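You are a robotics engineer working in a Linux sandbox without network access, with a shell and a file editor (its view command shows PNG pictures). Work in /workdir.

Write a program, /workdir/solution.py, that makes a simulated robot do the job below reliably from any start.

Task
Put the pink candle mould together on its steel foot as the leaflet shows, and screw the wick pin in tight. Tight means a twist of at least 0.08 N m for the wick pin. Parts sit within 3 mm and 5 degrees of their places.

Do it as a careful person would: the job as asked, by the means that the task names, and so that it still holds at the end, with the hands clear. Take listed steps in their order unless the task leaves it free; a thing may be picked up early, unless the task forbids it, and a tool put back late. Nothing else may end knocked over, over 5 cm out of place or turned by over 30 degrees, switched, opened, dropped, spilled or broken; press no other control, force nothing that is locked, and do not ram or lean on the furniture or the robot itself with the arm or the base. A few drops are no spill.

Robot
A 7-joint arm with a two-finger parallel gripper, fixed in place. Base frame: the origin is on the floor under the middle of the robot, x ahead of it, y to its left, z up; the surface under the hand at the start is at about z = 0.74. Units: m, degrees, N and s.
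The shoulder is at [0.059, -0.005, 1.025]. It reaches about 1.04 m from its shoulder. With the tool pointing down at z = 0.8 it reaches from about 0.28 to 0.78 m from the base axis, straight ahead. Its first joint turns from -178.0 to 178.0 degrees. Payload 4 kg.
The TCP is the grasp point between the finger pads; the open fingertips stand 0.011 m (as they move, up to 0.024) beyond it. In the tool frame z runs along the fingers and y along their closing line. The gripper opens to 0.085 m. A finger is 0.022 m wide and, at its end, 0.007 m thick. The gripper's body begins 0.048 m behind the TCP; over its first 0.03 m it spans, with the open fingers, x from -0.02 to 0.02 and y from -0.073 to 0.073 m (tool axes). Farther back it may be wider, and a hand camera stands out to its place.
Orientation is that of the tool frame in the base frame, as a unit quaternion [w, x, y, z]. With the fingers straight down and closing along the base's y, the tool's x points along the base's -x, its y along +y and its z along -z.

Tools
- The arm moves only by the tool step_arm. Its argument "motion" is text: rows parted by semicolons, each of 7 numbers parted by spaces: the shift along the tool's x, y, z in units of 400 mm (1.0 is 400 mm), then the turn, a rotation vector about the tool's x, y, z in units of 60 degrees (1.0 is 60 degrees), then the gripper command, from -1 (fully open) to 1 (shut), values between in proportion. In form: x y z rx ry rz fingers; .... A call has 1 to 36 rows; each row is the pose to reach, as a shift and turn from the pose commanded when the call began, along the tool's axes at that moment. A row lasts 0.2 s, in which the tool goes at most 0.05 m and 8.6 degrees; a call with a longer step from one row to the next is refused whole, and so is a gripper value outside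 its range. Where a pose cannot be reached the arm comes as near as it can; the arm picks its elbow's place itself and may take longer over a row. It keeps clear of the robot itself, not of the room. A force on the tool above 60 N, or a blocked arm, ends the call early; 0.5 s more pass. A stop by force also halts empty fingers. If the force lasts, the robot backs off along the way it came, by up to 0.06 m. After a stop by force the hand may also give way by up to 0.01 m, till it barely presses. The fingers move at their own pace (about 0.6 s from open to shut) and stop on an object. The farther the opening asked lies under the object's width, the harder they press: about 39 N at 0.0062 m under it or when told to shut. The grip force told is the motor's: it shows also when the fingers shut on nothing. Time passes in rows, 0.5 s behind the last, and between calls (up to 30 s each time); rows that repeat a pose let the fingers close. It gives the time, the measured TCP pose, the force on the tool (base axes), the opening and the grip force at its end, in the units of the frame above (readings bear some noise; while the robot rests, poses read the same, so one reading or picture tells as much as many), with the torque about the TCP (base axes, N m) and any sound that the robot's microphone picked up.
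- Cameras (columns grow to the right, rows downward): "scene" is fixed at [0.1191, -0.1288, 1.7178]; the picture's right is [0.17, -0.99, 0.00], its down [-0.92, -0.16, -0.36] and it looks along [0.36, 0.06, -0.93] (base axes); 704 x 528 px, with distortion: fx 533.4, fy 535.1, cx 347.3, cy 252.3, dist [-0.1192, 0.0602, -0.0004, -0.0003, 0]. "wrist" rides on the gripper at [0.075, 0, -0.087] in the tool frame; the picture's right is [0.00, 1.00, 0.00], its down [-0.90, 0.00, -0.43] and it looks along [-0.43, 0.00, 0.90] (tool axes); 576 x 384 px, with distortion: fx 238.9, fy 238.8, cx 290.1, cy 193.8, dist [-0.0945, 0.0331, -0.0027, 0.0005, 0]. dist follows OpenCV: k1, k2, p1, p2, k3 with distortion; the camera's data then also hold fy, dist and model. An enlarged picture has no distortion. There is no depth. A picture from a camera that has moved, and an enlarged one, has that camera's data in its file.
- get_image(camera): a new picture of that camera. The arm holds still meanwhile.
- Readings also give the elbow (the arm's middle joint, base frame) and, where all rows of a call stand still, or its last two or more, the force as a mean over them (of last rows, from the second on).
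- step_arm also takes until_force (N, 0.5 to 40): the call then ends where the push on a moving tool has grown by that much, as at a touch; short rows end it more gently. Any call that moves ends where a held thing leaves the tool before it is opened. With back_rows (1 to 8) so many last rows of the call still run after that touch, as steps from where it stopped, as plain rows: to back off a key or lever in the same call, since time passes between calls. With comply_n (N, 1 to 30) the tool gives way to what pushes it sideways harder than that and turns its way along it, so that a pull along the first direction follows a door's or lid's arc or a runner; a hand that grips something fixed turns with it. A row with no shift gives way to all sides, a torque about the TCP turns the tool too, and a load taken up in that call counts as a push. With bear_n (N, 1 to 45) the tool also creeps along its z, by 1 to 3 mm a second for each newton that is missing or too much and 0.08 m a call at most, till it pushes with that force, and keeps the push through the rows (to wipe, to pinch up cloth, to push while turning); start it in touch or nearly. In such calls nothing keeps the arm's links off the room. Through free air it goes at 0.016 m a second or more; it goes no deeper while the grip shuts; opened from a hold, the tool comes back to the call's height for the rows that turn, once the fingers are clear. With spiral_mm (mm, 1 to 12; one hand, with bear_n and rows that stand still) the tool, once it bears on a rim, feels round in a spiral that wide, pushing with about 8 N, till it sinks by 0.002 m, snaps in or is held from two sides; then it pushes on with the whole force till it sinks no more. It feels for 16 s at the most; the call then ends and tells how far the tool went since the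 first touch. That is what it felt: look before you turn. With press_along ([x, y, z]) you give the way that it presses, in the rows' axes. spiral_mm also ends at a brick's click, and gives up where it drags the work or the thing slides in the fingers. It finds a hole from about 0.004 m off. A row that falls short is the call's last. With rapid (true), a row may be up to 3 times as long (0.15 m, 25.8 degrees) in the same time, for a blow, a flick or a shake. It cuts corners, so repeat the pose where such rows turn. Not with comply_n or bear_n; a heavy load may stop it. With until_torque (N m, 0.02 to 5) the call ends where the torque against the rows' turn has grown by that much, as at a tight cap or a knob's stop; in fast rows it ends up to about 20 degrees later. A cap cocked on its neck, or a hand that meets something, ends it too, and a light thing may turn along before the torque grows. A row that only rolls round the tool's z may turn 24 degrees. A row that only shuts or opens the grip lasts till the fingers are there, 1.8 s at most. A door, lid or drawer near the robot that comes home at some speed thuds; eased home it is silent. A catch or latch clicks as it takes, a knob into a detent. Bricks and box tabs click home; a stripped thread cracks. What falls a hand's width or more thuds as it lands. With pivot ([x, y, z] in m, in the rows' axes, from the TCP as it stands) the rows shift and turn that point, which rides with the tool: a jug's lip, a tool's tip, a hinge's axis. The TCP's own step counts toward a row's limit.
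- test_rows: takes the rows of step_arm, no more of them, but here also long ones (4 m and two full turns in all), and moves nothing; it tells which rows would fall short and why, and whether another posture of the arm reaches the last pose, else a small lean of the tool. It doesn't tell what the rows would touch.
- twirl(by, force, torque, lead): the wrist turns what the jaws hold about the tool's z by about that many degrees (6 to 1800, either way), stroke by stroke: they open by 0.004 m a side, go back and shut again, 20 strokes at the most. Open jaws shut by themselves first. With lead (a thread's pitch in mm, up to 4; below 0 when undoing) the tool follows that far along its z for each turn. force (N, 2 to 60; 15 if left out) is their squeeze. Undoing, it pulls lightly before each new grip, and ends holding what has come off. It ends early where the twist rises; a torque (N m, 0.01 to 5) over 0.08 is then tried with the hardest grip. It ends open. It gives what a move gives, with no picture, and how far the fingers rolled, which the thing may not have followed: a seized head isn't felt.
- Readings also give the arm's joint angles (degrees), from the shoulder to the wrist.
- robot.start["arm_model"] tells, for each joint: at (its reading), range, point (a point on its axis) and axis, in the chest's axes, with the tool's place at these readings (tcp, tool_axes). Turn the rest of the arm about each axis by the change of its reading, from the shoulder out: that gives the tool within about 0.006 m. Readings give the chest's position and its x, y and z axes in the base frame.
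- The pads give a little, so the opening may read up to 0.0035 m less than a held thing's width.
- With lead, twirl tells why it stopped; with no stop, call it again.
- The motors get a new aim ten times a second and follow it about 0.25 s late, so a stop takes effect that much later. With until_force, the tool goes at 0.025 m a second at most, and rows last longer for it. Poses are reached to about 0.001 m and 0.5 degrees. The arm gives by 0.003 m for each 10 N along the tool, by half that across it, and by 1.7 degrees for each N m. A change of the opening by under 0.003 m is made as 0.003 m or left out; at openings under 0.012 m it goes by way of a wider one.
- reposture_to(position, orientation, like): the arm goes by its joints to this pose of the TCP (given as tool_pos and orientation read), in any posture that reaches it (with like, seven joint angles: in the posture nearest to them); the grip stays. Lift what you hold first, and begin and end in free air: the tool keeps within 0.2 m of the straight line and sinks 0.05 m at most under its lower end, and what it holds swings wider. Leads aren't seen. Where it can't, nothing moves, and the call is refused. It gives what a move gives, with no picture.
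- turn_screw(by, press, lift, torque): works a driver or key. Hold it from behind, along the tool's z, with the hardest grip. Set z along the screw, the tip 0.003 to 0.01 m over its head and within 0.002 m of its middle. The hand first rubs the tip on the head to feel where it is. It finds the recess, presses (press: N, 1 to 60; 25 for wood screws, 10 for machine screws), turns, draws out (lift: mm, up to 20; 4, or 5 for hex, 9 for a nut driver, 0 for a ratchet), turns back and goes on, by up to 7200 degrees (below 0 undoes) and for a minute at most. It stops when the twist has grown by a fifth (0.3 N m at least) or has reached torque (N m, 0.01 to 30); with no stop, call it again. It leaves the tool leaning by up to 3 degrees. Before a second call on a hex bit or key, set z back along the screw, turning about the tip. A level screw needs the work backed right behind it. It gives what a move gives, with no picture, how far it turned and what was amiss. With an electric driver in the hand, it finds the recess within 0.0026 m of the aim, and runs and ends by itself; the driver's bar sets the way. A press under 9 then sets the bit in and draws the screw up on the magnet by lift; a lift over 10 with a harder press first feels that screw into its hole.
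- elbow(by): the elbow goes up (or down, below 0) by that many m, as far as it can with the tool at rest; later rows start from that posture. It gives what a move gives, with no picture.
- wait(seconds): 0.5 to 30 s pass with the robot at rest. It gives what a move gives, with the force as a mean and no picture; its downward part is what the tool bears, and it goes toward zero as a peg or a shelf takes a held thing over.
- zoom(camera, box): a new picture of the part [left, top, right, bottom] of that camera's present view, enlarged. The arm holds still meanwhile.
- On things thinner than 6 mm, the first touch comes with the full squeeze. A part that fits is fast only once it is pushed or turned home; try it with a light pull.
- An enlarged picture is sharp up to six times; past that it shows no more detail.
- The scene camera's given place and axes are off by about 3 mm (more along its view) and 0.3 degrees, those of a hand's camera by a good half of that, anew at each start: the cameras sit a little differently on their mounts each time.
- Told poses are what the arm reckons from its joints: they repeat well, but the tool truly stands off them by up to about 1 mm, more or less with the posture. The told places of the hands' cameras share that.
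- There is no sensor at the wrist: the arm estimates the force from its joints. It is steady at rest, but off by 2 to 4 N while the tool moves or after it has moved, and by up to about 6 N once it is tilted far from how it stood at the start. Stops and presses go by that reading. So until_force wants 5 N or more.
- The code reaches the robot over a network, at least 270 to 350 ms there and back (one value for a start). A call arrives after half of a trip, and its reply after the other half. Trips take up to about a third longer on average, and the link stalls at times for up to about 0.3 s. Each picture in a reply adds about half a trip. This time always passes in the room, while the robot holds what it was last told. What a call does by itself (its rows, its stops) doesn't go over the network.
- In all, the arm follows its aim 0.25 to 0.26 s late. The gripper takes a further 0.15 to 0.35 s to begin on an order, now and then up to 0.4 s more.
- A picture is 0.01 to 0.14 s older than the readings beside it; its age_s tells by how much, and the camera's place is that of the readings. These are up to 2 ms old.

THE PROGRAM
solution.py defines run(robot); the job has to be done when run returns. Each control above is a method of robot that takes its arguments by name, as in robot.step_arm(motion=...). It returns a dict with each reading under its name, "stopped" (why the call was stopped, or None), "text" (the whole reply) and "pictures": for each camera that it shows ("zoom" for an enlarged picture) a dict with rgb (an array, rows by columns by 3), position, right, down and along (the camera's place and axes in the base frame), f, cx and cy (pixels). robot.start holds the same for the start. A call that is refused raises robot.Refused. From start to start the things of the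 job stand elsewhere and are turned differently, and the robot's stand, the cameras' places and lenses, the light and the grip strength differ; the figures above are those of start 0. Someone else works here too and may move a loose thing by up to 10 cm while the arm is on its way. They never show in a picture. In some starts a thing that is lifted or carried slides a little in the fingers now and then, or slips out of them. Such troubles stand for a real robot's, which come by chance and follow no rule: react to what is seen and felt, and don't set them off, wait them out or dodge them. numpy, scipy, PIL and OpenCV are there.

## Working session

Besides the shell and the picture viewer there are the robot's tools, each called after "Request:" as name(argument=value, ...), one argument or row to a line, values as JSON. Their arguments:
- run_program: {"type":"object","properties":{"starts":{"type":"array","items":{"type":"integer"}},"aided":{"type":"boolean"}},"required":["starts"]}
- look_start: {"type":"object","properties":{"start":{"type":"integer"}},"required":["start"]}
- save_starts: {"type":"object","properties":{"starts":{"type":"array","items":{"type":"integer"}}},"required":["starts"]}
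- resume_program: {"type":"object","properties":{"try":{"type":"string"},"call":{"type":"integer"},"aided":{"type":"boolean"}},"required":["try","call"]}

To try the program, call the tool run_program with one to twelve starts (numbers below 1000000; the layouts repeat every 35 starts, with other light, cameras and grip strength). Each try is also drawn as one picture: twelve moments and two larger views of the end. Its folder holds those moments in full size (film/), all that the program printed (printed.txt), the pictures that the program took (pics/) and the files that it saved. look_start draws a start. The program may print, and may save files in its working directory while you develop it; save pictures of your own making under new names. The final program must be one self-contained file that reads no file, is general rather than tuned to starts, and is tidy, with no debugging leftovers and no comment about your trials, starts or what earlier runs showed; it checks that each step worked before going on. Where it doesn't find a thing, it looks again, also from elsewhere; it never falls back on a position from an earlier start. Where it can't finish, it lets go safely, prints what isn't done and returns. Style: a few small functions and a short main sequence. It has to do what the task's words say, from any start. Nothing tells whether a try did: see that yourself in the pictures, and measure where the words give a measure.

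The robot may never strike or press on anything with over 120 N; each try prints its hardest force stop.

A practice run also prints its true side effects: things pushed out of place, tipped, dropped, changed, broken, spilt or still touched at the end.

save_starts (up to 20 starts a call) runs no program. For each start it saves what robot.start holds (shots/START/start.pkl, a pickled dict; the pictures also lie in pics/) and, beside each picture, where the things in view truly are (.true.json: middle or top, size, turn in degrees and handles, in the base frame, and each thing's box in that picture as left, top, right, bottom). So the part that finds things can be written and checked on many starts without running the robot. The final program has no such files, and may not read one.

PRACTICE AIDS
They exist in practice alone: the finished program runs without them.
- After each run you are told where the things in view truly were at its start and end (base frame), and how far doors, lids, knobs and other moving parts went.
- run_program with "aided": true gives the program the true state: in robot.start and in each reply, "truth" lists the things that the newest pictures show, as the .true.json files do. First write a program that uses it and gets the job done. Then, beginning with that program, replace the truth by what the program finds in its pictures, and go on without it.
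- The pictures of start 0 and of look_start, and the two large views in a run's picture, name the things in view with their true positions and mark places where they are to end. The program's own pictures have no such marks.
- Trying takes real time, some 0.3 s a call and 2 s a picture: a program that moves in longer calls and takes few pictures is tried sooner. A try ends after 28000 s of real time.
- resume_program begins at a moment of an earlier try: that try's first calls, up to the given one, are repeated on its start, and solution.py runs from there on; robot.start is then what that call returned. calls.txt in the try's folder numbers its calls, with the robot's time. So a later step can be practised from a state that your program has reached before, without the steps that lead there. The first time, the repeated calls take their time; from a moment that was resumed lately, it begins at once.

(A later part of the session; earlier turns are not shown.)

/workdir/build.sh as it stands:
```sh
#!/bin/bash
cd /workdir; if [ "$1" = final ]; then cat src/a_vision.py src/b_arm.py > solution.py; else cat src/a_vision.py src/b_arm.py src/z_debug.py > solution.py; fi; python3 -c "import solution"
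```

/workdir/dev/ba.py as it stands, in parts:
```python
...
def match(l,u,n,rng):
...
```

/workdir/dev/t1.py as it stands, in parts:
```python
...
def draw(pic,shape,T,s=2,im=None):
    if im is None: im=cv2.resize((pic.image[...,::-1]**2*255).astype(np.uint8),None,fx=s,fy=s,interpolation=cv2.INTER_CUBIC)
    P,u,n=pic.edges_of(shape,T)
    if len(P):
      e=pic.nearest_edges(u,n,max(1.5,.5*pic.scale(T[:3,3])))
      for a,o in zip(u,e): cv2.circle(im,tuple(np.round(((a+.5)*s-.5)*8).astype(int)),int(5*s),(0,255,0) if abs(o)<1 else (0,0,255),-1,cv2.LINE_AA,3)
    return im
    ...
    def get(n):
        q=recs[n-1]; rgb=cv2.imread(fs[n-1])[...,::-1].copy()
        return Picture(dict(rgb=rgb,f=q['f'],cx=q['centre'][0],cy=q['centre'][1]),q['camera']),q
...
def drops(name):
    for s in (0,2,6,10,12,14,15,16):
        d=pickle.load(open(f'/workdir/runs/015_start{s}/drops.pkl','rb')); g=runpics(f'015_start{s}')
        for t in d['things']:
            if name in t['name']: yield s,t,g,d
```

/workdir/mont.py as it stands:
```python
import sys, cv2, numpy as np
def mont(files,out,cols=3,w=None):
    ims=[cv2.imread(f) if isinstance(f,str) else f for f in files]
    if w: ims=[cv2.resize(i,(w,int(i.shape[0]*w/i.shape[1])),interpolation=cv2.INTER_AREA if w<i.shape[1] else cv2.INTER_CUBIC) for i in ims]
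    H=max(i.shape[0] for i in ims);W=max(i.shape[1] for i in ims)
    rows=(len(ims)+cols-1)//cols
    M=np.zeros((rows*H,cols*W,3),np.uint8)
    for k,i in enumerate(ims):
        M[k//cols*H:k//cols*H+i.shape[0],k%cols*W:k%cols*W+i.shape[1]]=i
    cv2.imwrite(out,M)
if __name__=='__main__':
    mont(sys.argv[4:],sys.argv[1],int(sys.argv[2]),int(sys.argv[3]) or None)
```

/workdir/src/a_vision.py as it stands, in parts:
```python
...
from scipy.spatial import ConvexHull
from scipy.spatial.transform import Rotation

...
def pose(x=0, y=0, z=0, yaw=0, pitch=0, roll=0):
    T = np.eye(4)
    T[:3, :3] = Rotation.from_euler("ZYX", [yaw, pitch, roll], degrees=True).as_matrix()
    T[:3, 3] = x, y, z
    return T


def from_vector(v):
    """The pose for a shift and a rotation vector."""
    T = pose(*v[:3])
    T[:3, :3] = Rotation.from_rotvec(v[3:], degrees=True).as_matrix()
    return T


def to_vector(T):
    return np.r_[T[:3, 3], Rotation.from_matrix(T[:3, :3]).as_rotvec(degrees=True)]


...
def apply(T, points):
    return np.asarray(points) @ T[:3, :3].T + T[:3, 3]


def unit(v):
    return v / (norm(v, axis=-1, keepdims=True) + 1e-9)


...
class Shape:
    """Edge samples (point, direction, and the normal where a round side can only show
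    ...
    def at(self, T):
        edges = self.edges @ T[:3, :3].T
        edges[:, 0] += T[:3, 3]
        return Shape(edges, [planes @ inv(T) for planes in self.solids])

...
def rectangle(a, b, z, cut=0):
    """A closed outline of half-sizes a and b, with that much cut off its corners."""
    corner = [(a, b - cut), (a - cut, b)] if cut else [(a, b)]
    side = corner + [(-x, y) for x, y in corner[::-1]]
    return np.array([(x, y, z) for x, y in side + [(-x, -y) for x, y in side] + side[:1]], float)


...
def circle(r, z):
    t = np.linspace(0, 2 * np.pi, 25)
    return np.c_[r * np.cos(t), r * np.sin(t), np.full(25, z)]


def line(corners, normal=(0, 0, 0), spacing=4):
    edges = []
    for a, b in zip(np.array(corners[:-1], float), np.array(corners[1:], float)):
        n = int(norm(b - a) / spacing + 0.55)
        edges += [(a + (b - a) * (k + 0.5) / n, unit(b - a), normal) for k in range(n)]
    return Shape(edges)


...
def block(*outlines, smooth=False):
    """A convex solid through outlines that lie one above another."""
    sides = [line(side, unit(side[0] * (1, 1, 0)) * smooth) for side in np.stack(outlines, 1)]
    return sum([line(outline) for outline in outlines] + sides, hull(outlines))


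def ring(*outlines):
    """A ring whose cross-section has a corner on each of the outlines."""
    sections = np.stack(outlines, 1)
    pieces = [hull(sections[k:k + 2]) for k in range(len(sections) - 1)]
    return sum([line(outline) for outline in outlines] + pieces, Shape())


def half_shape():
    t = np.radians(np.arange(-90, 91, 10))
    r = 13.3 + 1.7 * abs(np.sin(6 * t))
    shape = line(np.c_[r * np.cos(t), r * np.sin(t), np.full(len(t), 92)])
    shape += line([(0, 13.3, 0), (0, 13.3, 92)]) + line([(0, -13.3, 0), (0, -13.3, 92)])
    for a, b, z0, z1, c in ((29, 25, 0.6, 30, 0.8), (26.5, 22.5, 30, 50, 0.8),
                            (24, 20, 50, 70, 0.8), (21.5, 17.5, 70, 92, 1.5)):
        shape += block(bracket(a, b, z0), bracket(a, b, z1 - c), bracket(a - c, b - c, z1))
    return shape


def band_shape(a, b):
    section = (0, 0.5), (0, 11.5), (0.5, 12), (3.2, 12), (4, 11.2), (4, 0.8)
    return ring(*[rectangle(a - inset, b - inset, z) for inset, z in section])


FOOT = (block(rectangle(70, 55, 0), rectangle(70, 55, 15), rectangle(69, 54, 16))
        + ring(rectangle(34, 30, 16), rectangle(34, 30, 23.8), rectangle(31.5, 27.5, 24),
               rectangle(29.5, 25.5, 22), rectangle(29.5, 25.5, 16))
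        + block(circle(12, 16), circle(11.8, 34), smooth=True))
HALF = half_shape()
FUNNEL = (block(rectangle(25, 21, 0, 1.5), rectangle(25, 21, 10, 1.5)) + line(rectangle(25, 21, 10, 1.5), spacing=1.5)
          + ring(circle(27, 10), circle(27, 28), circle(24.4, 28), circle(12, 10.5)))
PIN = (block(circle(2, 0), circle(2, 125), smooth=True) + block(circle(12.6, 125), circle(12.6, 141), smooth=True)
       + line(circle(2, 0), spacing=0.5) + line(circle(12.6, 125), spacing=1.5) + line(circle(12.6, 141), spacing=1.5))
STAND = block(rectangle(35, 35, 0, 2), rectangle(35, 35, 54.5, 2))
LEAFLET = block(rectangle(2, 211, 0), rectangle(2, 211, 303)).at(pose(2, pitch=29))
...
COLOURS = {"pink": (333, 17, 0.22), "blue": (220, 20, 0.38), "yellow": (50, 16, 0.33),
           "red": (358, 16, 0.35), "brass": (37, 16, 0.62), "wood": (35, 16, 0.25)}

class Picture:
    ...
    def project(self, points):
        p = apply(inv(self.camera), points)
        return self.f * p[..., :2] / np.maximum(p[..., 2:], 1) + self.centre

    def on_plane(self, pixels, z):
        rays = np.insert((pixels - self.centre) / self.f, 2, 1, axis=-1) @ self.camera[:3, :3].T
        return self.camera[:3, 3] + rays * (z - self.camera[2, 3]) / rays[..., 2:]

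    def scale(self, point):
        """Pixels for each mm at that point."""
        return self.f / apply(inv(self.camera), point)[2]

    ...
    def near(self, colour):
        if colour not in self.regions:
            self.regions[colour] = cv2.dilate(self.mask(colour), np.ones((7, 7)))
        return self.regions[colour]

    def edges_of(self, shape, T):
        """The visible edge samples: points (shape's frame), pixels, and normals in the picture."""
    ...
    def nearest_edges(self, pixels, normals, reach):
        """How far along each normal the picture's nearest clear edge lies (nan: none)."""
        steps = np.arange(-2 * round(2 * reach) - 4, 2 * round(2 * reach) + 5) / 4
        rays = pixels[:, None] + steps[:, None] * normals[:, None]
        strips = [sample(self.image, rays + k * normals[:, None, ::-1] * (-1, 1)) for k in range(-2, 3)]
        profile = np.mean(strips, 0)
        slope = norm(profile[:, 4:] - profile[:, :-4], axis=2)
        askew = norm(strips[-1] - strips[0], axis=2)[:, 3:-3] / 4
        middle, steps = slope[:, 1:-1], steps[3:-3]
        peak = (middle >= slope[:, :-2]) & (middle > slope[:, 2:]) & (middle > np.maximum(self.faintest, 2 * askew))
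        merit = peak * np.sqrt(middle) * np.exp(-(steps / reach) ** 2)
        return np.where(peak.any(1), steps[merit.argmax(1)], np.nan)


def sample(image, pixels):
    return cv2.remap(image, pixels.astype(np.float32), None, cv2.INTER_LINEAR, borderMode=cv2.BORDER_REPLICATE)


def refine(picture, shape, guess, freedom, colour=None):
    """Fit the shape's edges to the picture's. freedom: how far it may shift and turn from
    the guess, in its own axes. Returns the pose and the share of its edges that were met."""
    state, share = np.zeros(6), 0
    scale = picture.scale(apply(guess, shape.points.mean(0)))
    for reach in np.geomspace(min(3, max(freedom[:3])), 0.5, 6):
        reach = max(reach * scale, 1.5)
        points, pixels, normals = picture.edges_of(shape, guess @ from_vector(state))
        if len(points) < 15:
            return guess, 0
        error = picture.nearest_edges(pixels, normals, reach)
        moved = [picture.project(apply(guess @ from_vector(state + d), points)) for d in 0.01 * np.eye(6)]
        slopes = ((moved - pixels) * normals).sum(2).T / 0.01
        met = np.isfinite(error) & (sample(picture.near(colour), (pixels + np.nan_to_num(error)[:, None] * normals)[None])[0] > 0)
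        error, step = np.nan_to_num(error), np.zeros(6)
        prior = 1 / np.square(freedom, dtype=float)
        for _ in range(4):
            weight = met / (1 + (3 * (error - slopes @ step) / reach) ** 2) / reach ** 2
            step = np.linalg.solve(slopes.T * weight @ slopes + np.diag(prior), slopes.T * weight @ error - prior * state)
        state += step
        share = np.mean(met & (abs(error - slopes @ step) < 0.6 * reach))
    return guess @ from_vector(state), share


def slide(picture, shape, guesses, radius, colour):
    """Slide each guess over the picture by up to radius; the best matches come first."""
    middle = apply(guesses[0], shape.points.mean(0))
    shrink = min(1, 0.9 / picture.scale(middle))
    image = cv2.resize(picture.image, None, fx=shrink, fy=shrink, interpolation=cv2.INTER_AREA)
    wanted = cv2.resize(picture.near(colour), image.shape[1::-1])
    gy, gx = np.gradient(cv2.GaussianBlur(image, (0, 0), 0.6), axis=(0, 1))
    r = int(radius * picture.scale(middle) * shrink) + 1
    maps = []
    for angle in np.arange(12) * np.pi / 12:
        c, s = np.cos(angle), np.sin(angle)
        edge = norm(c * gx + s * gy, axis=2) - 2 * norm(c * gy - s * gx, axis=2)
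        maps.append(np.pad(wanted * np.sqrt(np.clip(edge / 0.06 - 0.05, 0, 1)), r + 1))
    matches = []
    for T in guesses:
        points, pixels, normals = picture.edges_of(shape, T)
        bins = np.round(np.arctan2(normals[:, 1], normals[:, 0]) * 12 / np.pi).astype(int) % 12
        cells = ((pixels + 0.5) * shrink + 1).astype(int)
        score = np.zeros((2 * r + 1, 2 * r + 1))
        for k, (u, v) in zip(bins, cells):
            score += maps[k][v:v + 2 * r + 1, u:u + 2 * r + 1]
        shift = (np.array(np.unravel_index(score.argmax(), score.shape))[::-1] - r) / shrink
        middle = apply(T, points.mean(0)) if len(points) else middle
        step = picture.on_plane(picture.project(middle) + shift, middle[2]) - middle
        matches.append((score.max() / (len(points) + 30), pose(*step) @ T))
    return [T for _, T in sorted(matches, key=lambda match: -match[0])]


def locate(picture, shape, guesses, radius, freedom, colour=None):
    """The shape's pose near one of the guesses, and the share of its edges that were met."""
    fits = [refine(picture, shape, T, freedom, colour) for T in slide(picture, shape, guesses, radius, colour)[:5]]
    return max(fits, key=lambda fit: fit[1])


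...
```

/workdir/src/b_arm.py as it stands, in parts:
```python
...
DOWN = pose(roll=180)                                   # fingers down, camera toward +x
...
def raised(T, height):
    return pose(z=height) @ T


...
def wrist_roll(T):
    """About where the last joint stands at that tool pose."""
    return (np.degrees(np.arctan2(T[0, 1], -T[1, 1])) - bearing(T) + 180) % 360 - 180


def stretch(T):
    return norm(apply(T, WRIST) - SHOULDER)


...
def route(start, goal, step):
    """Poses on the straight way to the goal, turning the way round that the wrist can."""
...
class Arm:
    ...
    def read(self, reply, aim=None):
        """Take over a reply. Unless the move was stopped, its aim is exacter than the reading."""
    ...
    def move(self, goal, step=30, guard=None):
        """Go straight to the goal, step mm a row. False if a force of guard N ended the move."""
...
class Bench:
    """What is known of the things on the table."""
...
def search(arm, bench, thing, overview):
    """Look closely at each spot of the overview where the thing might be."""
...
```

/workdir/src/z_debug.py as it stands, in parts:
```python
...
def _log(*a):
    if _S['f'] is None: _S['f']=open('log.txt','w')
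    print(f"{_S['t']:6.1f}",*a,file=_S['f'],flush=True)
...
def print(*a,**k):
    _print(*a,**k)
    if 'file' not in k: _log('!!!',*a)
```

View /tmp/m.png

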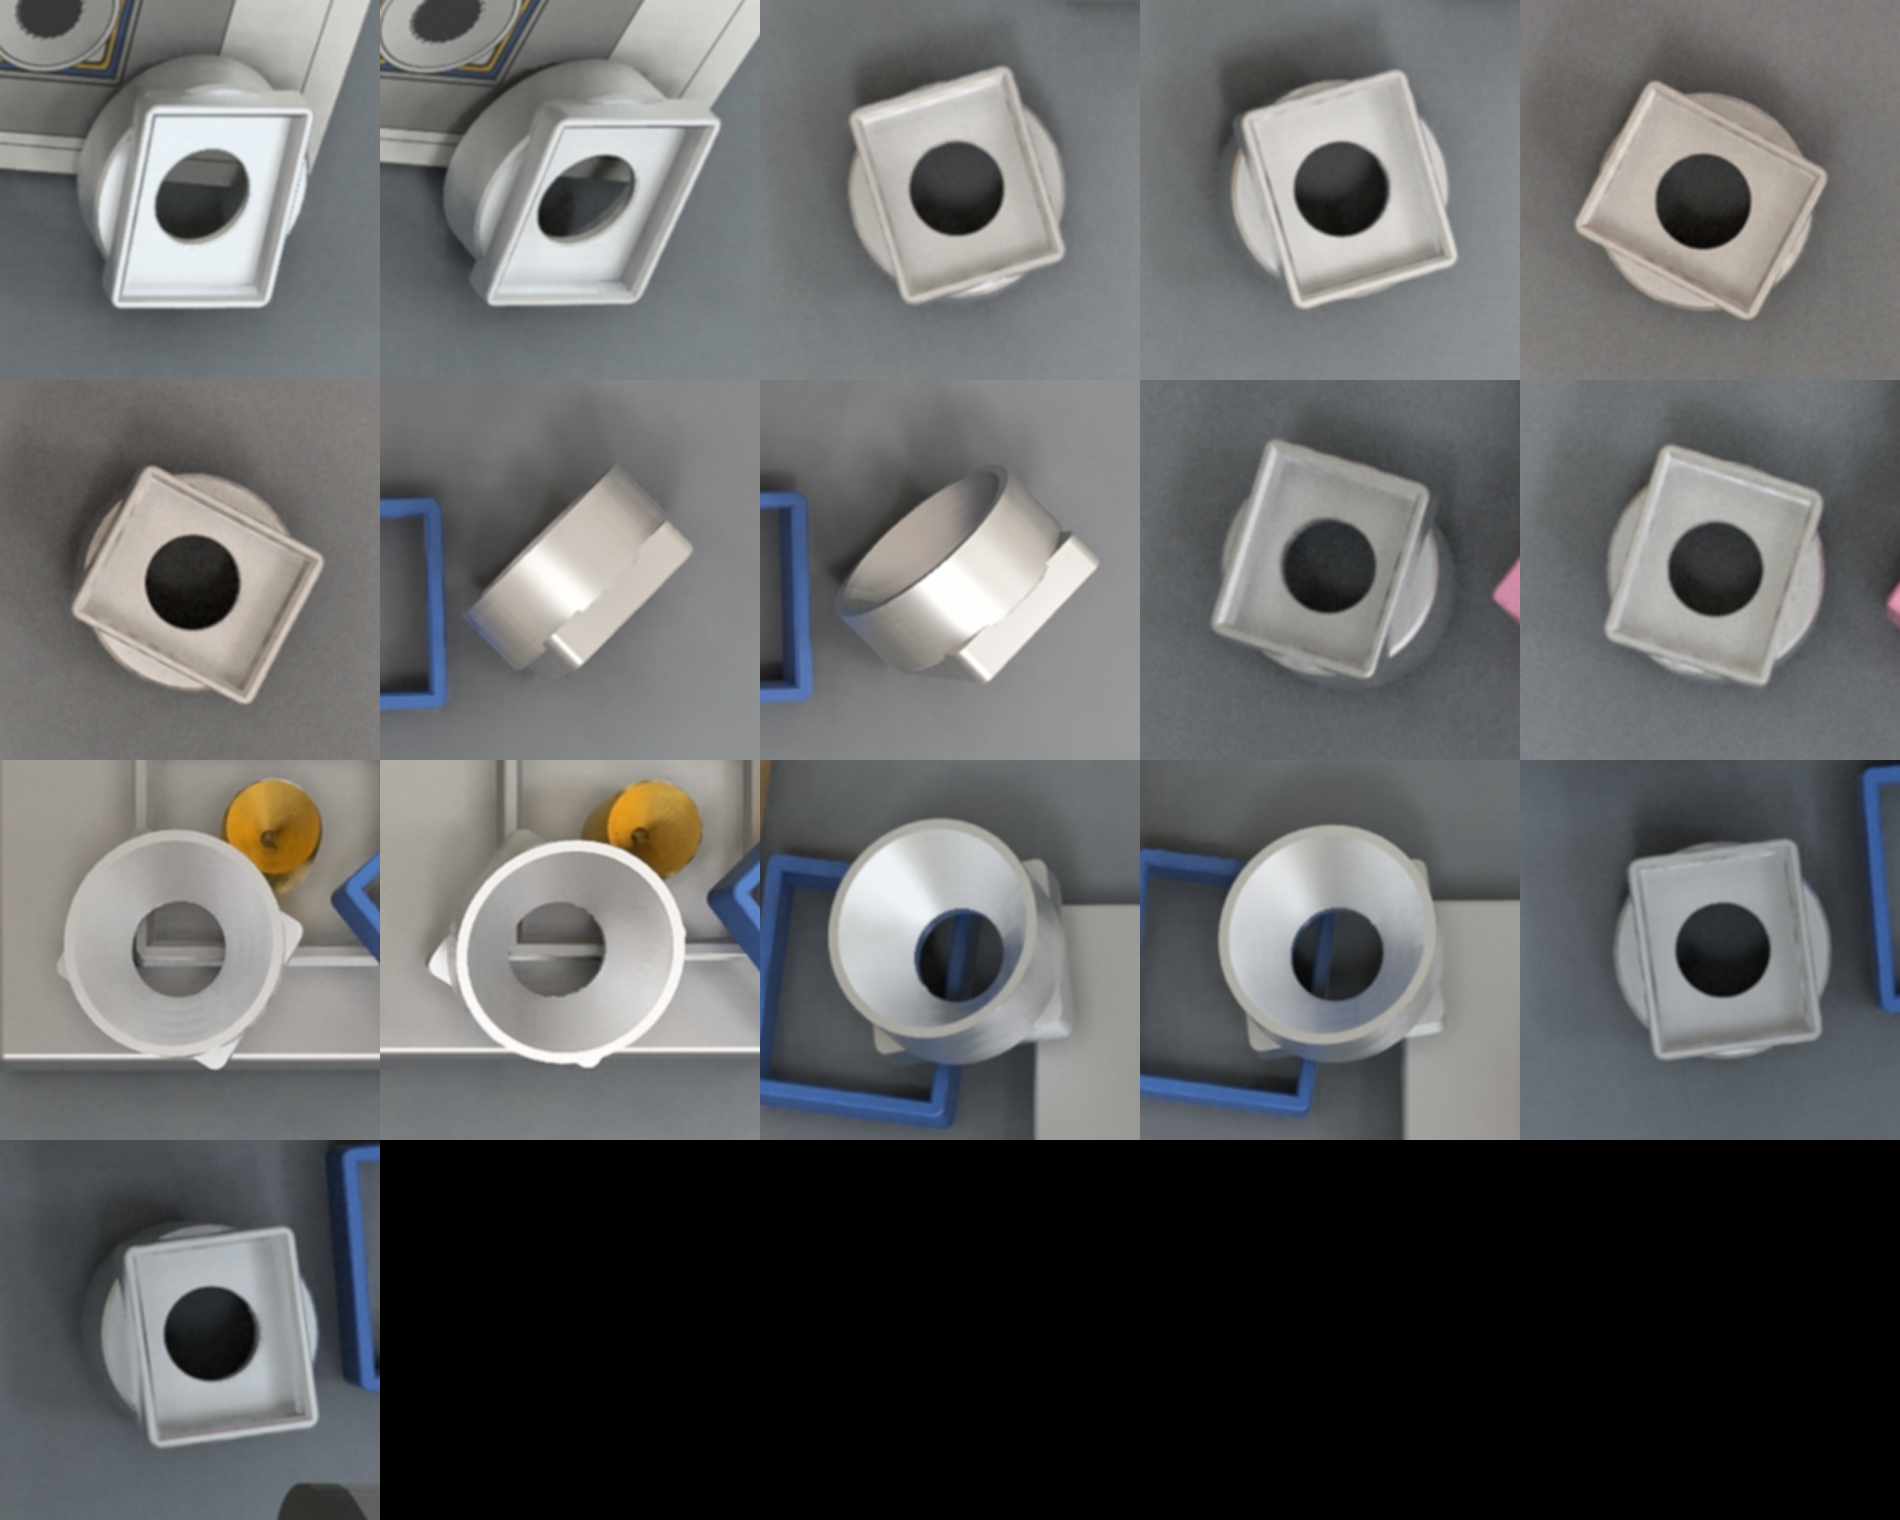

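```bash
cd /workdir && nproc && python3 - <<'E'
s=open('src/a_vision.py').read()
def rep(a,b,new):
    global s
    i=s.index(a); j=s.index(b,i); s=s[:i]+new+s[j:]
rep("FUNNEL = (","PIN = (",'''FUNNEL = (ring(rectangle(25, 21, 0, 1.5), rectangle(25, 21, 10, 1.5), rectangle(22.3, 18.3, 8, 0.3), rectangle(22.8, 18.8, 0, 0.3))
          + line(rectangle(25, 21, 10, 1.5), spacing=1.5) + Shape(block(circle(27, 8), circle(27, 28), smooth=True).edges)
          + ring(circle(27, 8), circle(27, 28), circle(24.4, 28), circle(12, 10.5), circle(12, 8)))
''')
rep("def slide(","def locate(",'''def slide(picture, shape, guesses, radius, colour, detail=0.9):
    """Slide each guess by up to radius over the picture, shrunk to detail pixels a mm. The best matches come first."""
    middle = apply(guesses[0], shape.points.mean(0))
    shrink = min(1, detail / picture.scale(middle))
    image = cv2.resize(picture.image, None, fx=shrink, fy=shrink, interpolation=cv2.INTER_AREA)
    wanted = cv2.resize(picture.near(colour), image.shape[1::-1], interpolation=cv2.INTER_AREA) > 0
    gy, gx = np.gradient(cv2.GaussianBlur(image, (0, 0), 0.6), axis=(0, 1))
    r = int(radius * picture.scale(middle) * shrink) + 1
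    maps = []
    for angle in np.arange(12, dtype=np.float32) * np.pi / 12:
        c, s = np.cos(angle), np.sin(angle)
        edge = norm(c * gx + s * gy, axis=2) - 2 * norm(c * gy - s * gx, axis=2)
        maps.append(np.pad(wanted * np.sqrt(np.clip(edge / 0.06 - 0.05, 0, 1)), r + 1))
    windows = np.lib.stride_tricks.sliding_window_view(np.array(maps), (2 * r + 1, 2 * r + 1), axis=(1, 2))
    matches = []
    for T in guesses:
        points, pixels, normals = picture.edges_of(shape, T)
        bins = np.round(np.arctan2(normals[:, 1], normals[:, 0]) * 12 / np.pi).astype(int) % 12
        u, v = ((pixels + 0.5) * shrink + 1).astype(int).T
        crowd = 1 / np.maximum(1, (cdist(pixels, pixels) < CROWD * picture.scale(middle)).sum(1))
        score = np.tensordot(crowd.astype(np.float32), windows[bins, v, u], 1)
        shift = (np.array(np.unravel_index(score.argmax(), score.shape))[::-1] - r) / shrink
        middle = apply(T, points.mean(0)) if len(points) else middle
        step = picture.on_plane(picture.project(middle) + shift, middle[2]) - middle
        matches.append((score.max() / (crowd.sum() + SOFT), pose(*step) @ T))
    return [T for _, T in sorted(matches, key=lambda match: -match[0])]


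CROWD, SOFT = 3, 30


''')
s=s.replace("from scipy.spatial.transform","from scipy.spatial.distance import cdist\nfrom scipy.spatial.transform")
s=s.replace('"wood": (35, 16, 0.25)}','"wood": (35, 16, 0.25)}')
open('src/a_vision.py','w').write(s)
E
cat > dev/tum.py <<'E'
import os; os.environ['OMP_NUM_THREADS']=os.environ['OPENBLAS_NUM_THREADS']='1'
from t1 import *
import a_vision as V
from multiprocessing import Pool
cv2.setNumThreads(1)
SH={'pink':(HALF,'pink',360,180,(12,0,42)),'blue':(band_shape(31,27),'blue',180,90,(0,0,6)),'yellow':(band_shape(28.5,24.5),'yellow',180,90,(0,0,6)),'red':(band_shape(26,22),'red',180,90,(0,0,6)),'funnel':(FUNNEL,None,180,180,(0,0,14)),'wick':(PIN,None,1,120,(0,0,133))}
CEN={'pink':(14.5,0,46),'funnel':(0,0,14),'wick':(0,0,70.5)}
def lies(period,top,step=15,ystep=15):
    return [pose(yaw=yaw,pitch=tilt)@pose(yaw=spin) for tilt in range(0,top+1,step) for spin in np.linspace(0,period,1+int(period/step*np.sin(np.radians(tilt))*.99),endpoint=False) for yaw in np.arange(0,360,ystep)]
def tumbled(p,shape,place,mid,period,top,colour):
    sh=shape.at(pose(*-np.array(mid,float)))
    g=[pose(*place)@R for R in lies(period,top,15,3 if shape is PIN else 15)]
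    best=slide(p,sh,g,20,colour,detail=0.45)[:12]
    k=1.2 if shape is PIN else 5
    g=[T@from_vector(np.r_[0,0,0,r]) for T in best for r in np.mgrid[-1:2,-1:2,-1:2].reshape(3,-1).T*k]
    fits=[refine(p,sh,T,(10,10,10,10,10,10),colour) for T in slide(p,sh,g,6,colour)[:12]]
    T,s=max(fits,key=lambda f:f[1])
    return T@pose(*-np.array(mid,float)),s
def one(a):
    key,i=a
    s,t,g,d=list(drops(key))[i]; shape,col,period,top,mid=SH[key]
    p,q=g(t['n']); c=np.array(t['centre'])*1000
    if c[2]<700: return None
    foot=FOOT+sum((HALF.at(x) for x in d['seats'][:2] if x is not None),Shape())
    if key=='pink' and d['seats'][0] is not None: return None
    p.blockers=foot.at(d['foot'])+LEAFLET.at(d['leaflet'])+STAND.at(d['stand'])
    rng=np.random.default_rng(i)
    if key=='wick':
        v=cv2.blur(p.hsv[...,2],(35,35)); m=np.ones_like(v); cv2.circle(m,tuple(p.project(c).astype(int)),int(80*p.scale(c)),0,-1); k=np.unravel_index((v+m).argmin(),v.shape); px=np.array(k[::-1],float)
    else: px=p.project(c)
    place=p.on_plane(px,765)+np.r_[rng.normal(0,5,2),0]
    t0=time.time(); T,sh=tumbled(p,shape,place,mid,period,top,col)
    e=apply(T,CEN.get(key,(0,0,6)))-c; tilt=np.degrees(np.arccos(T[2,2]))
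    im=draw(p,shape,T,s=1.5); u=(p.project(c)*1.5).astype(int); r=int((85 if key=='wick' else 58)*1.5*p.scale(c))
    im=np.pad(im,((400,400),(400,400),(0,0)))[max(0,u[1]+400-r):u[1]+400+r,max(0,u[0]+400-r):u[0]+400+r]
    tt=t['tilt']; dt=min(abs(tilt-tt),abs(180-tilt-tt)) if top==90 else abs(tilt-tt)
    bad=norm(e[:2])>5 or abs(e[2])>10 or dt>7
    return key,s,t['n'],round(sh,2),e,round(tilt),tt,round(time.time()-t0,1),bad,cv2.resize(im,(380,380))
if __name__=='__main__':
    jobs=[(k,i) for k in sys.argv[1:] for i in range(len(list(drops(k))))]
    with Pool(os.cpu_count()) as P: R=[r for r in P.map(one,jobs,1) if r]
    for k in sys.argv[1:]:
        r=[x for x in R if x[0]==k]; ok=[x for x in r if not x[8]]
        print(k,len(ok),'/',len(r),'shares',sorted(x[3] for x in ok)[:4],'dz',np.array([x[4][2] for x in ok]).round(0),'t',max(x[7] for x in r))
    for r in R:
        if r[8]: print(*r[:8])
    b=[r[9] for r in R if r[8]]
    if b: mont(b[:15],'/tmp/m.png',5)
E
cd dev && time python3 tum.py pink blue yellow red funnel wick 2>&1 | sed 's/np.float64//g'
```

```text
2
pink 8 / 12 shares [(0.52), (0.53), (0.64), (0.71)] dz [ 2. -1. -7.  2.  5.  3. -1. -1.] t 7.3
blue 14 / 16 shares [(0.54), (0.61), (0.64), (0.65)] dz [ 1.  1.  3.  3.  1.  2.  2. -1. -0. -0. -2.  2.  2.  1.] t 3.2
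yellow 16 / 16 shares [(0.52), (0.59), (0.64), (0.68)] dz [ 3.  2.  3.  3.  2.  1.  1.  1. -1. -1.  2.  0.  4.  6.  5.  8.] t 3.1
red 13 / 16 shares [(0.61), (0.62), (0.65), (0.69)] dz [-0. -1.  3.  3. -1.  2.  2.  3.  5.  2.  1.  3.  0.] t 2.8
funnel 14 / 16 shares [(0.57), (0.61), (0.64), (0.68)] dz [-0.  1.  8.  1.  2. -0.  1. -1.  3.  2.  3.  3.  3.  1.] t 13.1
wick 7 / 12 shares [(0.47), (0.49), (0.55), (0.64)] dz [ 8. -3.  1.  2.  7.  5.  4.] t 2.4
pink 0 27 0.76 [13.9  20.63  0.4 ] 155 93 7.3
pink 12 28 0.6 [-1.07 -0.55 11.64] 94 90 7.1
pink 14 20 0.95 [  0.3    3.58 -18.56] 172 0 6.7
pink 14 28 0.61 [ -1.     3.78 -11.3 ] 5 0 6.9
blue 6 28 0.59 [-4.47  3.44  3.18] 2 180 3.1
blue 15 28 0.44 [-10.74  -9.58  27.81] 6 180 3.1
red 6 30 0.65 [-5.29  1.82  6.46] 90 90 2.5
red 15 30 0.66 [-0.07 -1.21  7.46] 9 0 2.8
red 16 30 0.71 [-0.56 -6.44  2.31] 92 90 2.7
funnel 2 31 0.62 [ 1.12 -1.28 -3.99] 8 180 13.0
funnel 6 39 0.68 [-2.52 -0.64 -2.96] 169 180 12.8
wick 6 40 0.5 [-3.27  4.63  4.41] 86 80 2.3
wick 10 40 0.6 [-3.06 -0.73  2.6 ] 78 85 2.4
wick 14 33 0.53 [-3.92 10.55 -3.66] 71 85 1.6
wick 16 32 0.29 [11.33  8.05 -4.56] 61 79 2.2
wick 16 40 0.36 [-67.97 -44.45  25.35] 92 79 2.2
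real	3m31.386s
user	7m0.333s
sys	0m0.191s
```

View /tmp/m.png

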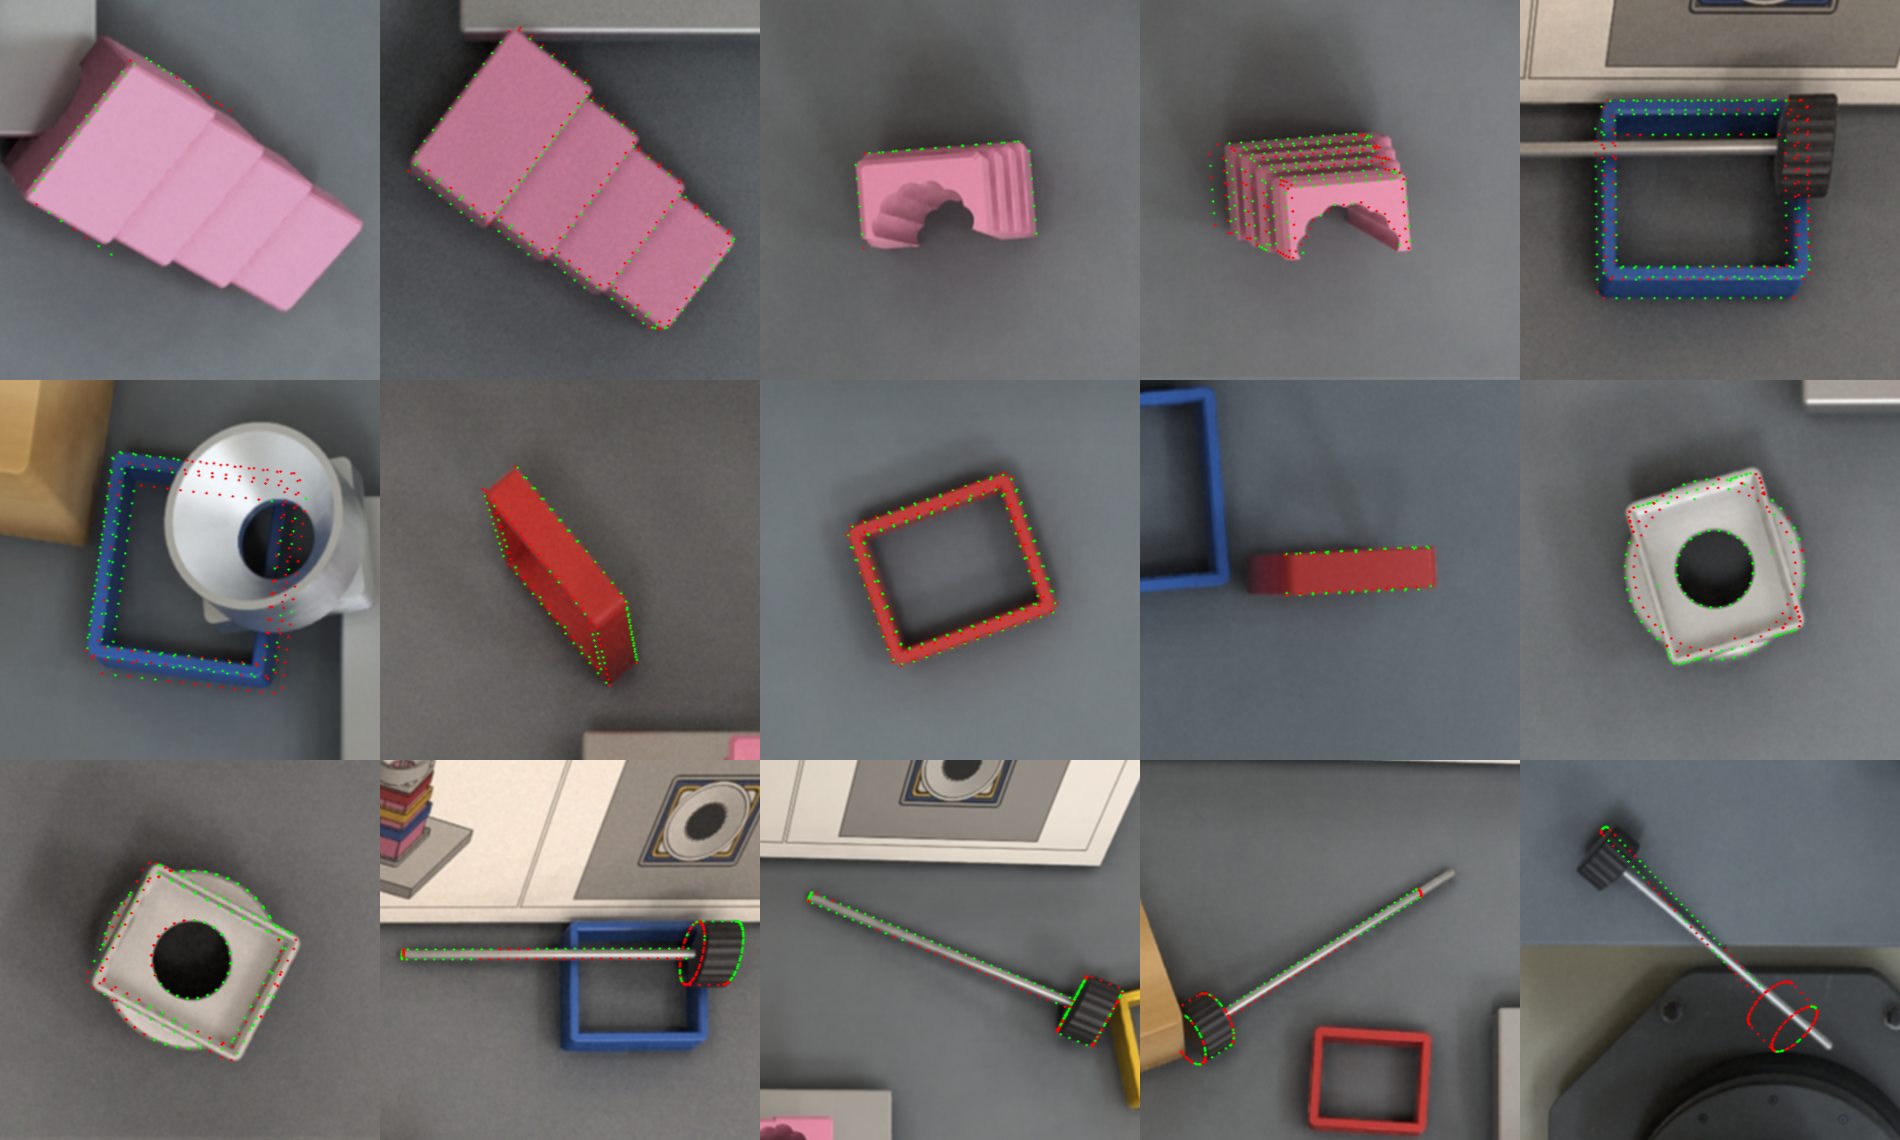

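```bash
cd /workdir && python3 - <<'E'
s=open('src/a_vision.py').read()
def rep(a,b,new):
    global s
    i=s.index(a); j=s.index(b,i); s=s[:i]+new+s[j:]
rep("def refine(","def slide(",'''def refine(pictures, shape, guess, freedom, colour=None):
    """Fit the shape's edges to the pictures'. freedom: how far it may shift and turn from
    the guess, in its own axes. Returns the pose and the share of its edges that were met."""
    state, prior = np.zeros(6), 1 / np.square(freedom, dtype=float)
    for reach in np.geomspace(min(3, max(freedom[:3])), 0.5, 6):
        poses = [guess @ from_vector(state + d) for d in 0.01 * np.eye(7, 6, -1)]
        misfit = np.vstack([picture.misfit(shape, poses, reach, colour) for picture in pictures])
        met, error, slopes = np.isfinite(misfit[:, 0]), np.nan_to_num(misfit[:, 0]), misfit[:, 1:] / 0.01
        step = np.zeros(6)
        for _ in range(4):
            weight = met / (1 + (3 * (error - slopes @ step)) ** 2)
            step = np.linalg.solve(slopes.T * weight @ slopes + np.diag(prior), slopes.T * weight @ error - prior * state)
        state += step
    return guess @ from_vector(state), np.sum(met & (abs(error - slopes @ step) < 0.6)) / (len(met) + 20 * len(pictures))


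''')
s=s.replace('''        return np.where(peak.any(1), steps[merit.argmax(1)], np.nan)
''','''        return np.where(peak.any(1), steps[merit.argmax(1)], np.nan)

    def misfit(self, shape, poses, reach, colour):
        """For each edge sample at the first pose, in units of the reach: how far off the
        picture's edge lies (nan: none of that colour), and how far the other poses move it."""
        points, pixels, normals = self.edges_of(shape, poses[0])
        if not len(points):
            return np.empty((0, len(poses)))
        reach = max(reach * self.scale(apply(poses[0], points.mean(0))), 1.5)
        error = self.nearest_edges(pixels, normals, reach)
        error[sample(self.near(colour), (pixels + np.nan_to_num(error)[:, None] * normals)[None])[0] == 0] = np.nan
        moved = [((self.project(apply(T, points)) - pixels) * normals).sum(1) for T in poses[1:]]
        return np.transpose([error] + moved) / reach
''')
s=s.replace("fits = [refine(picture, shape, T, freedom, colour)","fits = [refine([picture], shape, T, freedom, colour)")
s=s.replace('''    shape = line(np.c_[r * np.cos(t), r * np.sin(t), np.full(len(t), 92)])
    shape += line([(0, 13.3, 0), (0, 13.3, 92)]) + line([(0, -13.3, 0), (0, -13.3, 92)])
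''','''    flutes = np.c_[r * np.cos(t), r * np.sin(t), 0 * t]
    shape = line(np.vstack([flutes, flutes[::-1] + (0, 0, 92), flutes[:1]]))
''')
open('src/a_vision.py','w').write(s)
s=open('dev/tum.py').read()
rep("def tumbled","    e=apply(T,CEN",'''def tumbled(ps,shape,place,mid,period,top,colour):
    sh=shape.at(pose(*-np.array(mid,float)))
    g=[pose(*place)@R for R in lies(period,top,15,3 if shape is PIN else 15)]
    fits=[]
    for p in ps:
        best=slide(p,sh,g,25,colour,detail=0.45)[:10]
        k=1.2 if shape is PIN else 5
        h=[T@from_vector(np.r_[0,0,0,r]) for T in best for r in np.mgrid[-1:2,-1:2,-1:2].reshape(3,-1).T*k]
        ray=unit(p.camera[:3,3]-place)
        fits+=[refine(ps,sh,pose(*ray*dz)@T,(10,10,10,10,10,10),colour) for T in slide(p,sh,h,6,colour)[:6] for dz in range(-18,19,9)]
    T,s=max(fits,key=lambda f:f[1])
    T,s=refine(ps,sh,T,(10,10,10,10,10,10),colour)
    return T@pose(*-np.array(mid,float)),s
def one(a):
    key,i=a
    s,t,g,d=list(drops(key))[i]; shape,col,period,top,mid=SH[key]
    mate=[u for u in d['things'] if u['centre']==t['centre'] and u['n']>t['n']]
    if not mate: return None
    p,q=g(t['n']); c=np.array(t['centre'])*1000; p2,_=g(mate[0]['n'])
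    if c[2]<700: return None
    foot=FOOT+sum((HALF.at(x) for x in d['seats'][:2] if x is not None),Shape())
    if key=='pink' and d['seats'][0] is not None: return None
    p.blockers=p2.blockers=foot.at(d['foot'])+LEAFLET.at(d['leaflet'])+STAND.at(d['stand'])
    rng=np.random.default_rng(i)
    if key=='wick':
        v=cv2.blur(p.hsv[...,2],(35,35)); m=np.ones_like(v); cv2.circle(m,tuple(p.project(c).astype(int)),int(80*p.scale(c)),0,-1); k=np.unravel_index((v+m).argmin(),v.shape); px=np.array(k[::-1],float)
    else: px=p.project(c)
    place=p.on_plane(px,760)+np.r_[rng.normal(0,6,2),0]
    t0=time.time(); T,sh=tumbled([p,p2],shape,place,mid,period,top,col)
''')
s=s.replace("sorted(x[3] for x in ok)[:4],'dz',np.array([x[4][2] for x in ok]).round(0)","np.sort([x[3] for x in ok]),'dz',np.array([x[4][2] for x in ok]).round(0),'dtilt',[x[5]-x[6] for x in ok]")
open('dev/tum.py','w').write(s)
E
cd dev && time python3 tum.py pink blue yellow red funnel wick 2>&1 | sed 's/np.float64//g'
```

```text
pink 6 / 6 shares [0.5  0.57 0.57 0.61 0.67 0.7 ] dz [-0.  0.  1.  2.  0.  2.] dtilt [0, 0, 0, 0, 0, 2] t 16.4
blue 7 / 8 shares [0.47 0.49 0.61 0.61 0.62 0.64 0.71] dz [ 1. -3. -1.  1.  2. -2.  2.] dtilt [0, 1, -180, -180, 0, 0, -179] t 7.8
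yellow 7 / 8 shares [0.49 0.56 0.57 0.62 0.63 0.72 0.76] dz [1. 1. 4. 0. 1. 1. 1.] dtilt [0, -180, 1, 1, 0, 1, 0] t 7.0
red 8 / 8 shares [0.51 0.53 0.55 0.55 0.58 0.59 0.69 0.7 ] dz [ 0. -1.  4.  0.  1.  3.  1.  5.] dtilt [0, 2, 1, 0, 0, 1, 0, 0] t 6.9
funnel 8 / 8 shares [0.53 0.55 0.58 0.6  0.63 0.72 0.73 0.79] dz [ 0. -2.  2.  1.  1.  1.  1.  0.] dtilt [-1, -2, -1, 0, -1, 0, 0, -1] t 29.8
wick 5 / 6 shares [0.43 0.44 0.51 0.52 0.55] dz [ 1.  2. -2.  2.  0.] dtilt [1, -3, 3, 1, 1] t 6.0
blue 15 28 0.31 [-0.65 -0.57  0.46] 31 180 7.8
yellow 16 29 0.57 [-2.42 -2.14 20.69] 89 90 6.2
wick 16 32 0.19 [ -1.84   0.11 -23.86] 41 79 6.0
real	4m10.240s
user	8m15.766s
sys	0m0.129s
```

```bash
cd /workdir && grep -h " measure " runs/014_start*/log.txt runs/013_start*/log.txt | python3 -c "
import sys,re,numpy as np
S=[]
for l in sys.stdin:
    if 'locate' in l:
        m=re.search(r'measure (\d+) (\w*) ?share ([\d.]+).* d \[(.*)\]',l); S.append((m[1],float(m[3]),*map(float,m[4].split())))
for k in sorted({s[0] for s in S}):
    a=np.array([s[1:] for s in S if s[0]==k]); print(k,len(a),'share min',a[:,0].min(),'max|d|',abs(a[:,1:]).max(0))
"
cat > dev/probe.py <<'E'

def run(robot):
    arm, bench = Arm(robot), Bench()
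    arm.move(pose(400,-80,1230)@DOWN@pose(pitch=25))
    def test(goals):
        P=[];a=arm.tool
        for g in goals: r=route(a,g,1000); P+=r[4::5]+[g]; a=g
        motion="; ".join(" ".join(f"{v:.6f}" for v in np.r_[to_vector(inv(arm.tool) @ T) / np.repeat((400, 60), 3),-1]) for T in P)
        return robot.test_rows(motion=motion)
    r=test([pose(550,0,780)@DOWN]); _log(r)
    r=test([pose(950,0,780)@DOWN]); _log(r)
    for x in (420,550,680,780):
        for cam in (1,-1):
            row=[]
            for d in range(0,360,45):
                T=pose(x,-50,775,d)@pose(pitch=45)@pose(yaw=0 if cam>0 else 180)@DOWN
                r=test([raised(T,150),T]); row.append(('ok' if 'short' not in r['text'] else 'NO')+f'({stretch(T):.0f},{wrist_roll(T):.0f})')
                if x==550 or x==420 and d==180: _log('   ',d,cam,r['text'][:330].replace('\n',' | '))
            _log(x,cam,*row)
E
git -C /workdir status >/dev/null 2>&1; cat src/a_vision.py src/b_arm.py src/z_debug.py dev/probe.py > solution.py; python3 -c "import solution"
```

```text
1043 18 share min 0.65 max|d| [2.4 0.3 2.4 0.3 2.2 0.4]
264 18 share min 0.81 max|d| [1.3 0.2 0.7 0.3 0.5 0.4]
279 6 share min 0.69 max|d| [0.5 0.1 0.8 0.3 0.6 0.2]
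292 18 share min 0.75 max|d| [1.8 0.1 4.9 0.2 0.3 0.3]
332 20 share min 0.72 max|d| [0.6 0.1 0.7 0.3 0.4 0.2]
409 12 share min 0.63 max|d| [0.5 0.1 0.8 0.2 0.6 0.4]
461 14 share min 0.54 max|d| [8.  0.2 1.1 0.4 0.4 0.2]
467 33 share min 0.68 max|d| [1.2 0.1 4.6 0.5 1.  0.2]
```

Request:
run_program(
  starts=[0],
  aided=true,
)

```text
start 0: the program ran to its end; ended at 27 s after 68 calls; force stops 0; side effects: none; picture: runs/016_start0/film.png
truly, at the start (base frame, m): pink mould half middle [0.4, -0.163, 0.786], turned 120.0 degrees; pink mould half middle [0.482, 0.026, 0.786], turned 70.0 degrees; blue mould band middle [0.587, 0.006, 0.746], turned 82.0 degrees; yellow mould band middle [0.425, -0.062, 0.746], turned 59.0 degrees; red mould band middle [0.415, -0.31, 0.746], turned 11.0 degrees; mould funnel middle [0.514, -0.301, 0.754], turned -43.0 degrees; wick pin middle [0.57, 0.128, 0.82], turned 14.0 degrees; pin stand middle [0.569, 0.129, 0.767], turned -76.0 degrees
truly, at the end (base frame, m): pink mould half middle [0.4, -0.163, 0.786], turned 120.0 degrees; pink mould half middle [0.482, 0.026, 0.786], turned 70.0 degrees; blue mould band middle [0.587, 0.006, 0.746], turned 82.0 degrees; yellow mould band middle [0.425, -0.062, 0.746], turned 59.0 degrees; red mould band middle [0.415, -0.31, 0.746], turned 11.0 degrees; mould funnel middle [0.514, -0.301, 0.754], turned -43.0 degrees; wick pin middle [0.57, 0.128, 0.82], turned 14.0 degrees
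```

```bash
cd /workdir && cut -c1-420 runs/016_start0/log.txt
```

```text
   0.0 run __init__ [ 419.7  151.3 1087.3 -180.     0.1    0.1]  w 85.2 F [0.0, 0.0, 0.0] j [-10  15 -42  86  10  83 147]  
   6.3 run move [ 403.9  -33.7 1201.5   36.   -20.     0. ]  w 85.2 F [-0.7, 0.0, -0.1] j [-34  -4 -11  86 -18  88  57]  
   8.4 run move [ 400.  -80. 1230.    0.  -25.   -0.]  w 85.2 F [0.7, -0.5, 1.2] j [-38 -11 -12  87 -14  81  26]  
   8.4 {'stopped': None, 'text': 'every row is in reach', 'every row is in reach': '', 'truth': [{'name': 'pink mould half', 'centre': [0.4, -0.163, 0.786], 'size': [0.029, 0.05, 0.092], 'yaw': 120.0, 'tilt': 0, 'foot_top_z': [0.74, 0.832]}, {'name': 'pink mould half', 'centre': [0.482, 0.026, 0.786], 'size': [0.029, 0.05, 0.092], 'yaw': 70.0, 'tilt': 0, 'foot_top_z': [0.74, 0.832]}, {'name': 'blue mould band', 'cent
   8.4 {'stopped': None, 'text': 'would fall short: row 1, 2 (row 1: joint 4 at its end (1 is at the shoulder); short by 0.18 m and 7.0 degrees; no clear posture reaches the last pose from here)', 'would fall short': 'row 1, 2 (row 1: joint 4 at its end (1 is at the shoulder); short by 0.18 m and 7.0 degrees; no clear posture reaches the last pose from here)', 'truth': [{'name': 'pink mould half', 'centre': [0.4, -0.
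   8.4     180 1 would fall short: row 8, 9, 10 (row 8: joint 4 at its end (1 is at the shoulder); short by 0.004 m and 3.0 degrees; no clear posture reaches the last pose from here; it does with the tool turned by [-15.0, 21.0, -15.0] degrees about the base axes)
   8.4 420 1 ok(582,8) ok(526,53) ok(399,98) ok(233,143) NO(153,-172) ok(292,-127) ok(450,-82) ok(555,-37)
   8.4     180 -1 would fall short: row 1, 2 (row 1: joint 4 at its end (1 is at the shoulder); short by 0.043 m and 3.0 degrees; no clear posture reaches the last pose from here; it does with the tool turned by [21.0, 0.0, 21.0] degrees about the base axes)
   8.4 420 -1 ok(582,-172) ok(526,-127) ok(399,-82) ok(233,-37) NO(153,8) ok(292,53) ok(450,98) ok(555,143)
   8.4     0 1 would fall short: row 3, 4 (row 3: joint 6 at its end (1 is at the shoulder); short by 0.038 m and 8.0 degrees; another posture of the arm reaches the last pose)
   8.4     45 1 every row is in reach
   8.4     90 1 every row is in reach
   8.4     135 1 every row is in reach
   8.4     180 1 every row is in reach
   8.4     225 1 every row is in reach
   8.4     270 1 every row is in reach
   8.4     315 1 every row is in reach
   8.4 550 1 NO(711,6) ok(654,51) ok(519,96) ok(353,141) ok(277,-174) ok(394,-129) ok(560,-84) ok(677,-39)
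   8.4     0 -1 would fall short: row 7, 8 (row 7: joint 1, 6 at its end (1 is at the shoulder); short by 0.011 m and 94.0 degrees; another posture of the arm reaches the last pose)
   8.4     45 -1 every row is in reach
   8.4     90 -1 every row is in reach
   8.4     135 -1 every row is in reach
   8.4     180 -1 every row is in reach
   8.4     225 -1 every row is in reach
   8.4     270 -1 every row is in reach
   8.4     315 -1 every row is in reach
   8.4 550 -1 NO(711,-174) ok(654,-129) ok(519,-84) ok(353,-39) ok(277,6) ok(394,51) ok(560,96) ok(677,141)
   8.4 680 1 NO(841,5) NO(782,50) ok(643,95) ok(478,140) ok(405,-175) ok(509,-130) ok(676,-85) NO(802,-40)
   8.4 680 -1 NO(841,-175) NO(782,-130) ok(643,-85) ok(478,-40) ok(405,5) ok(509,50) ok(676,95) NO(802,140)
   8.4 780 1 NO(941,4) NO(882,49) NO(740,94) ok(576,139) ok(505,-176) ok(602,-131) NO(769,-86) NO(899,-41)
   8.4 780 -1 NO(941,-176) NO(882,-131) NO(740,-86) ok(576,-41) ok(505,4) ok(602,49) NO(769,94) NO(899,139)
```

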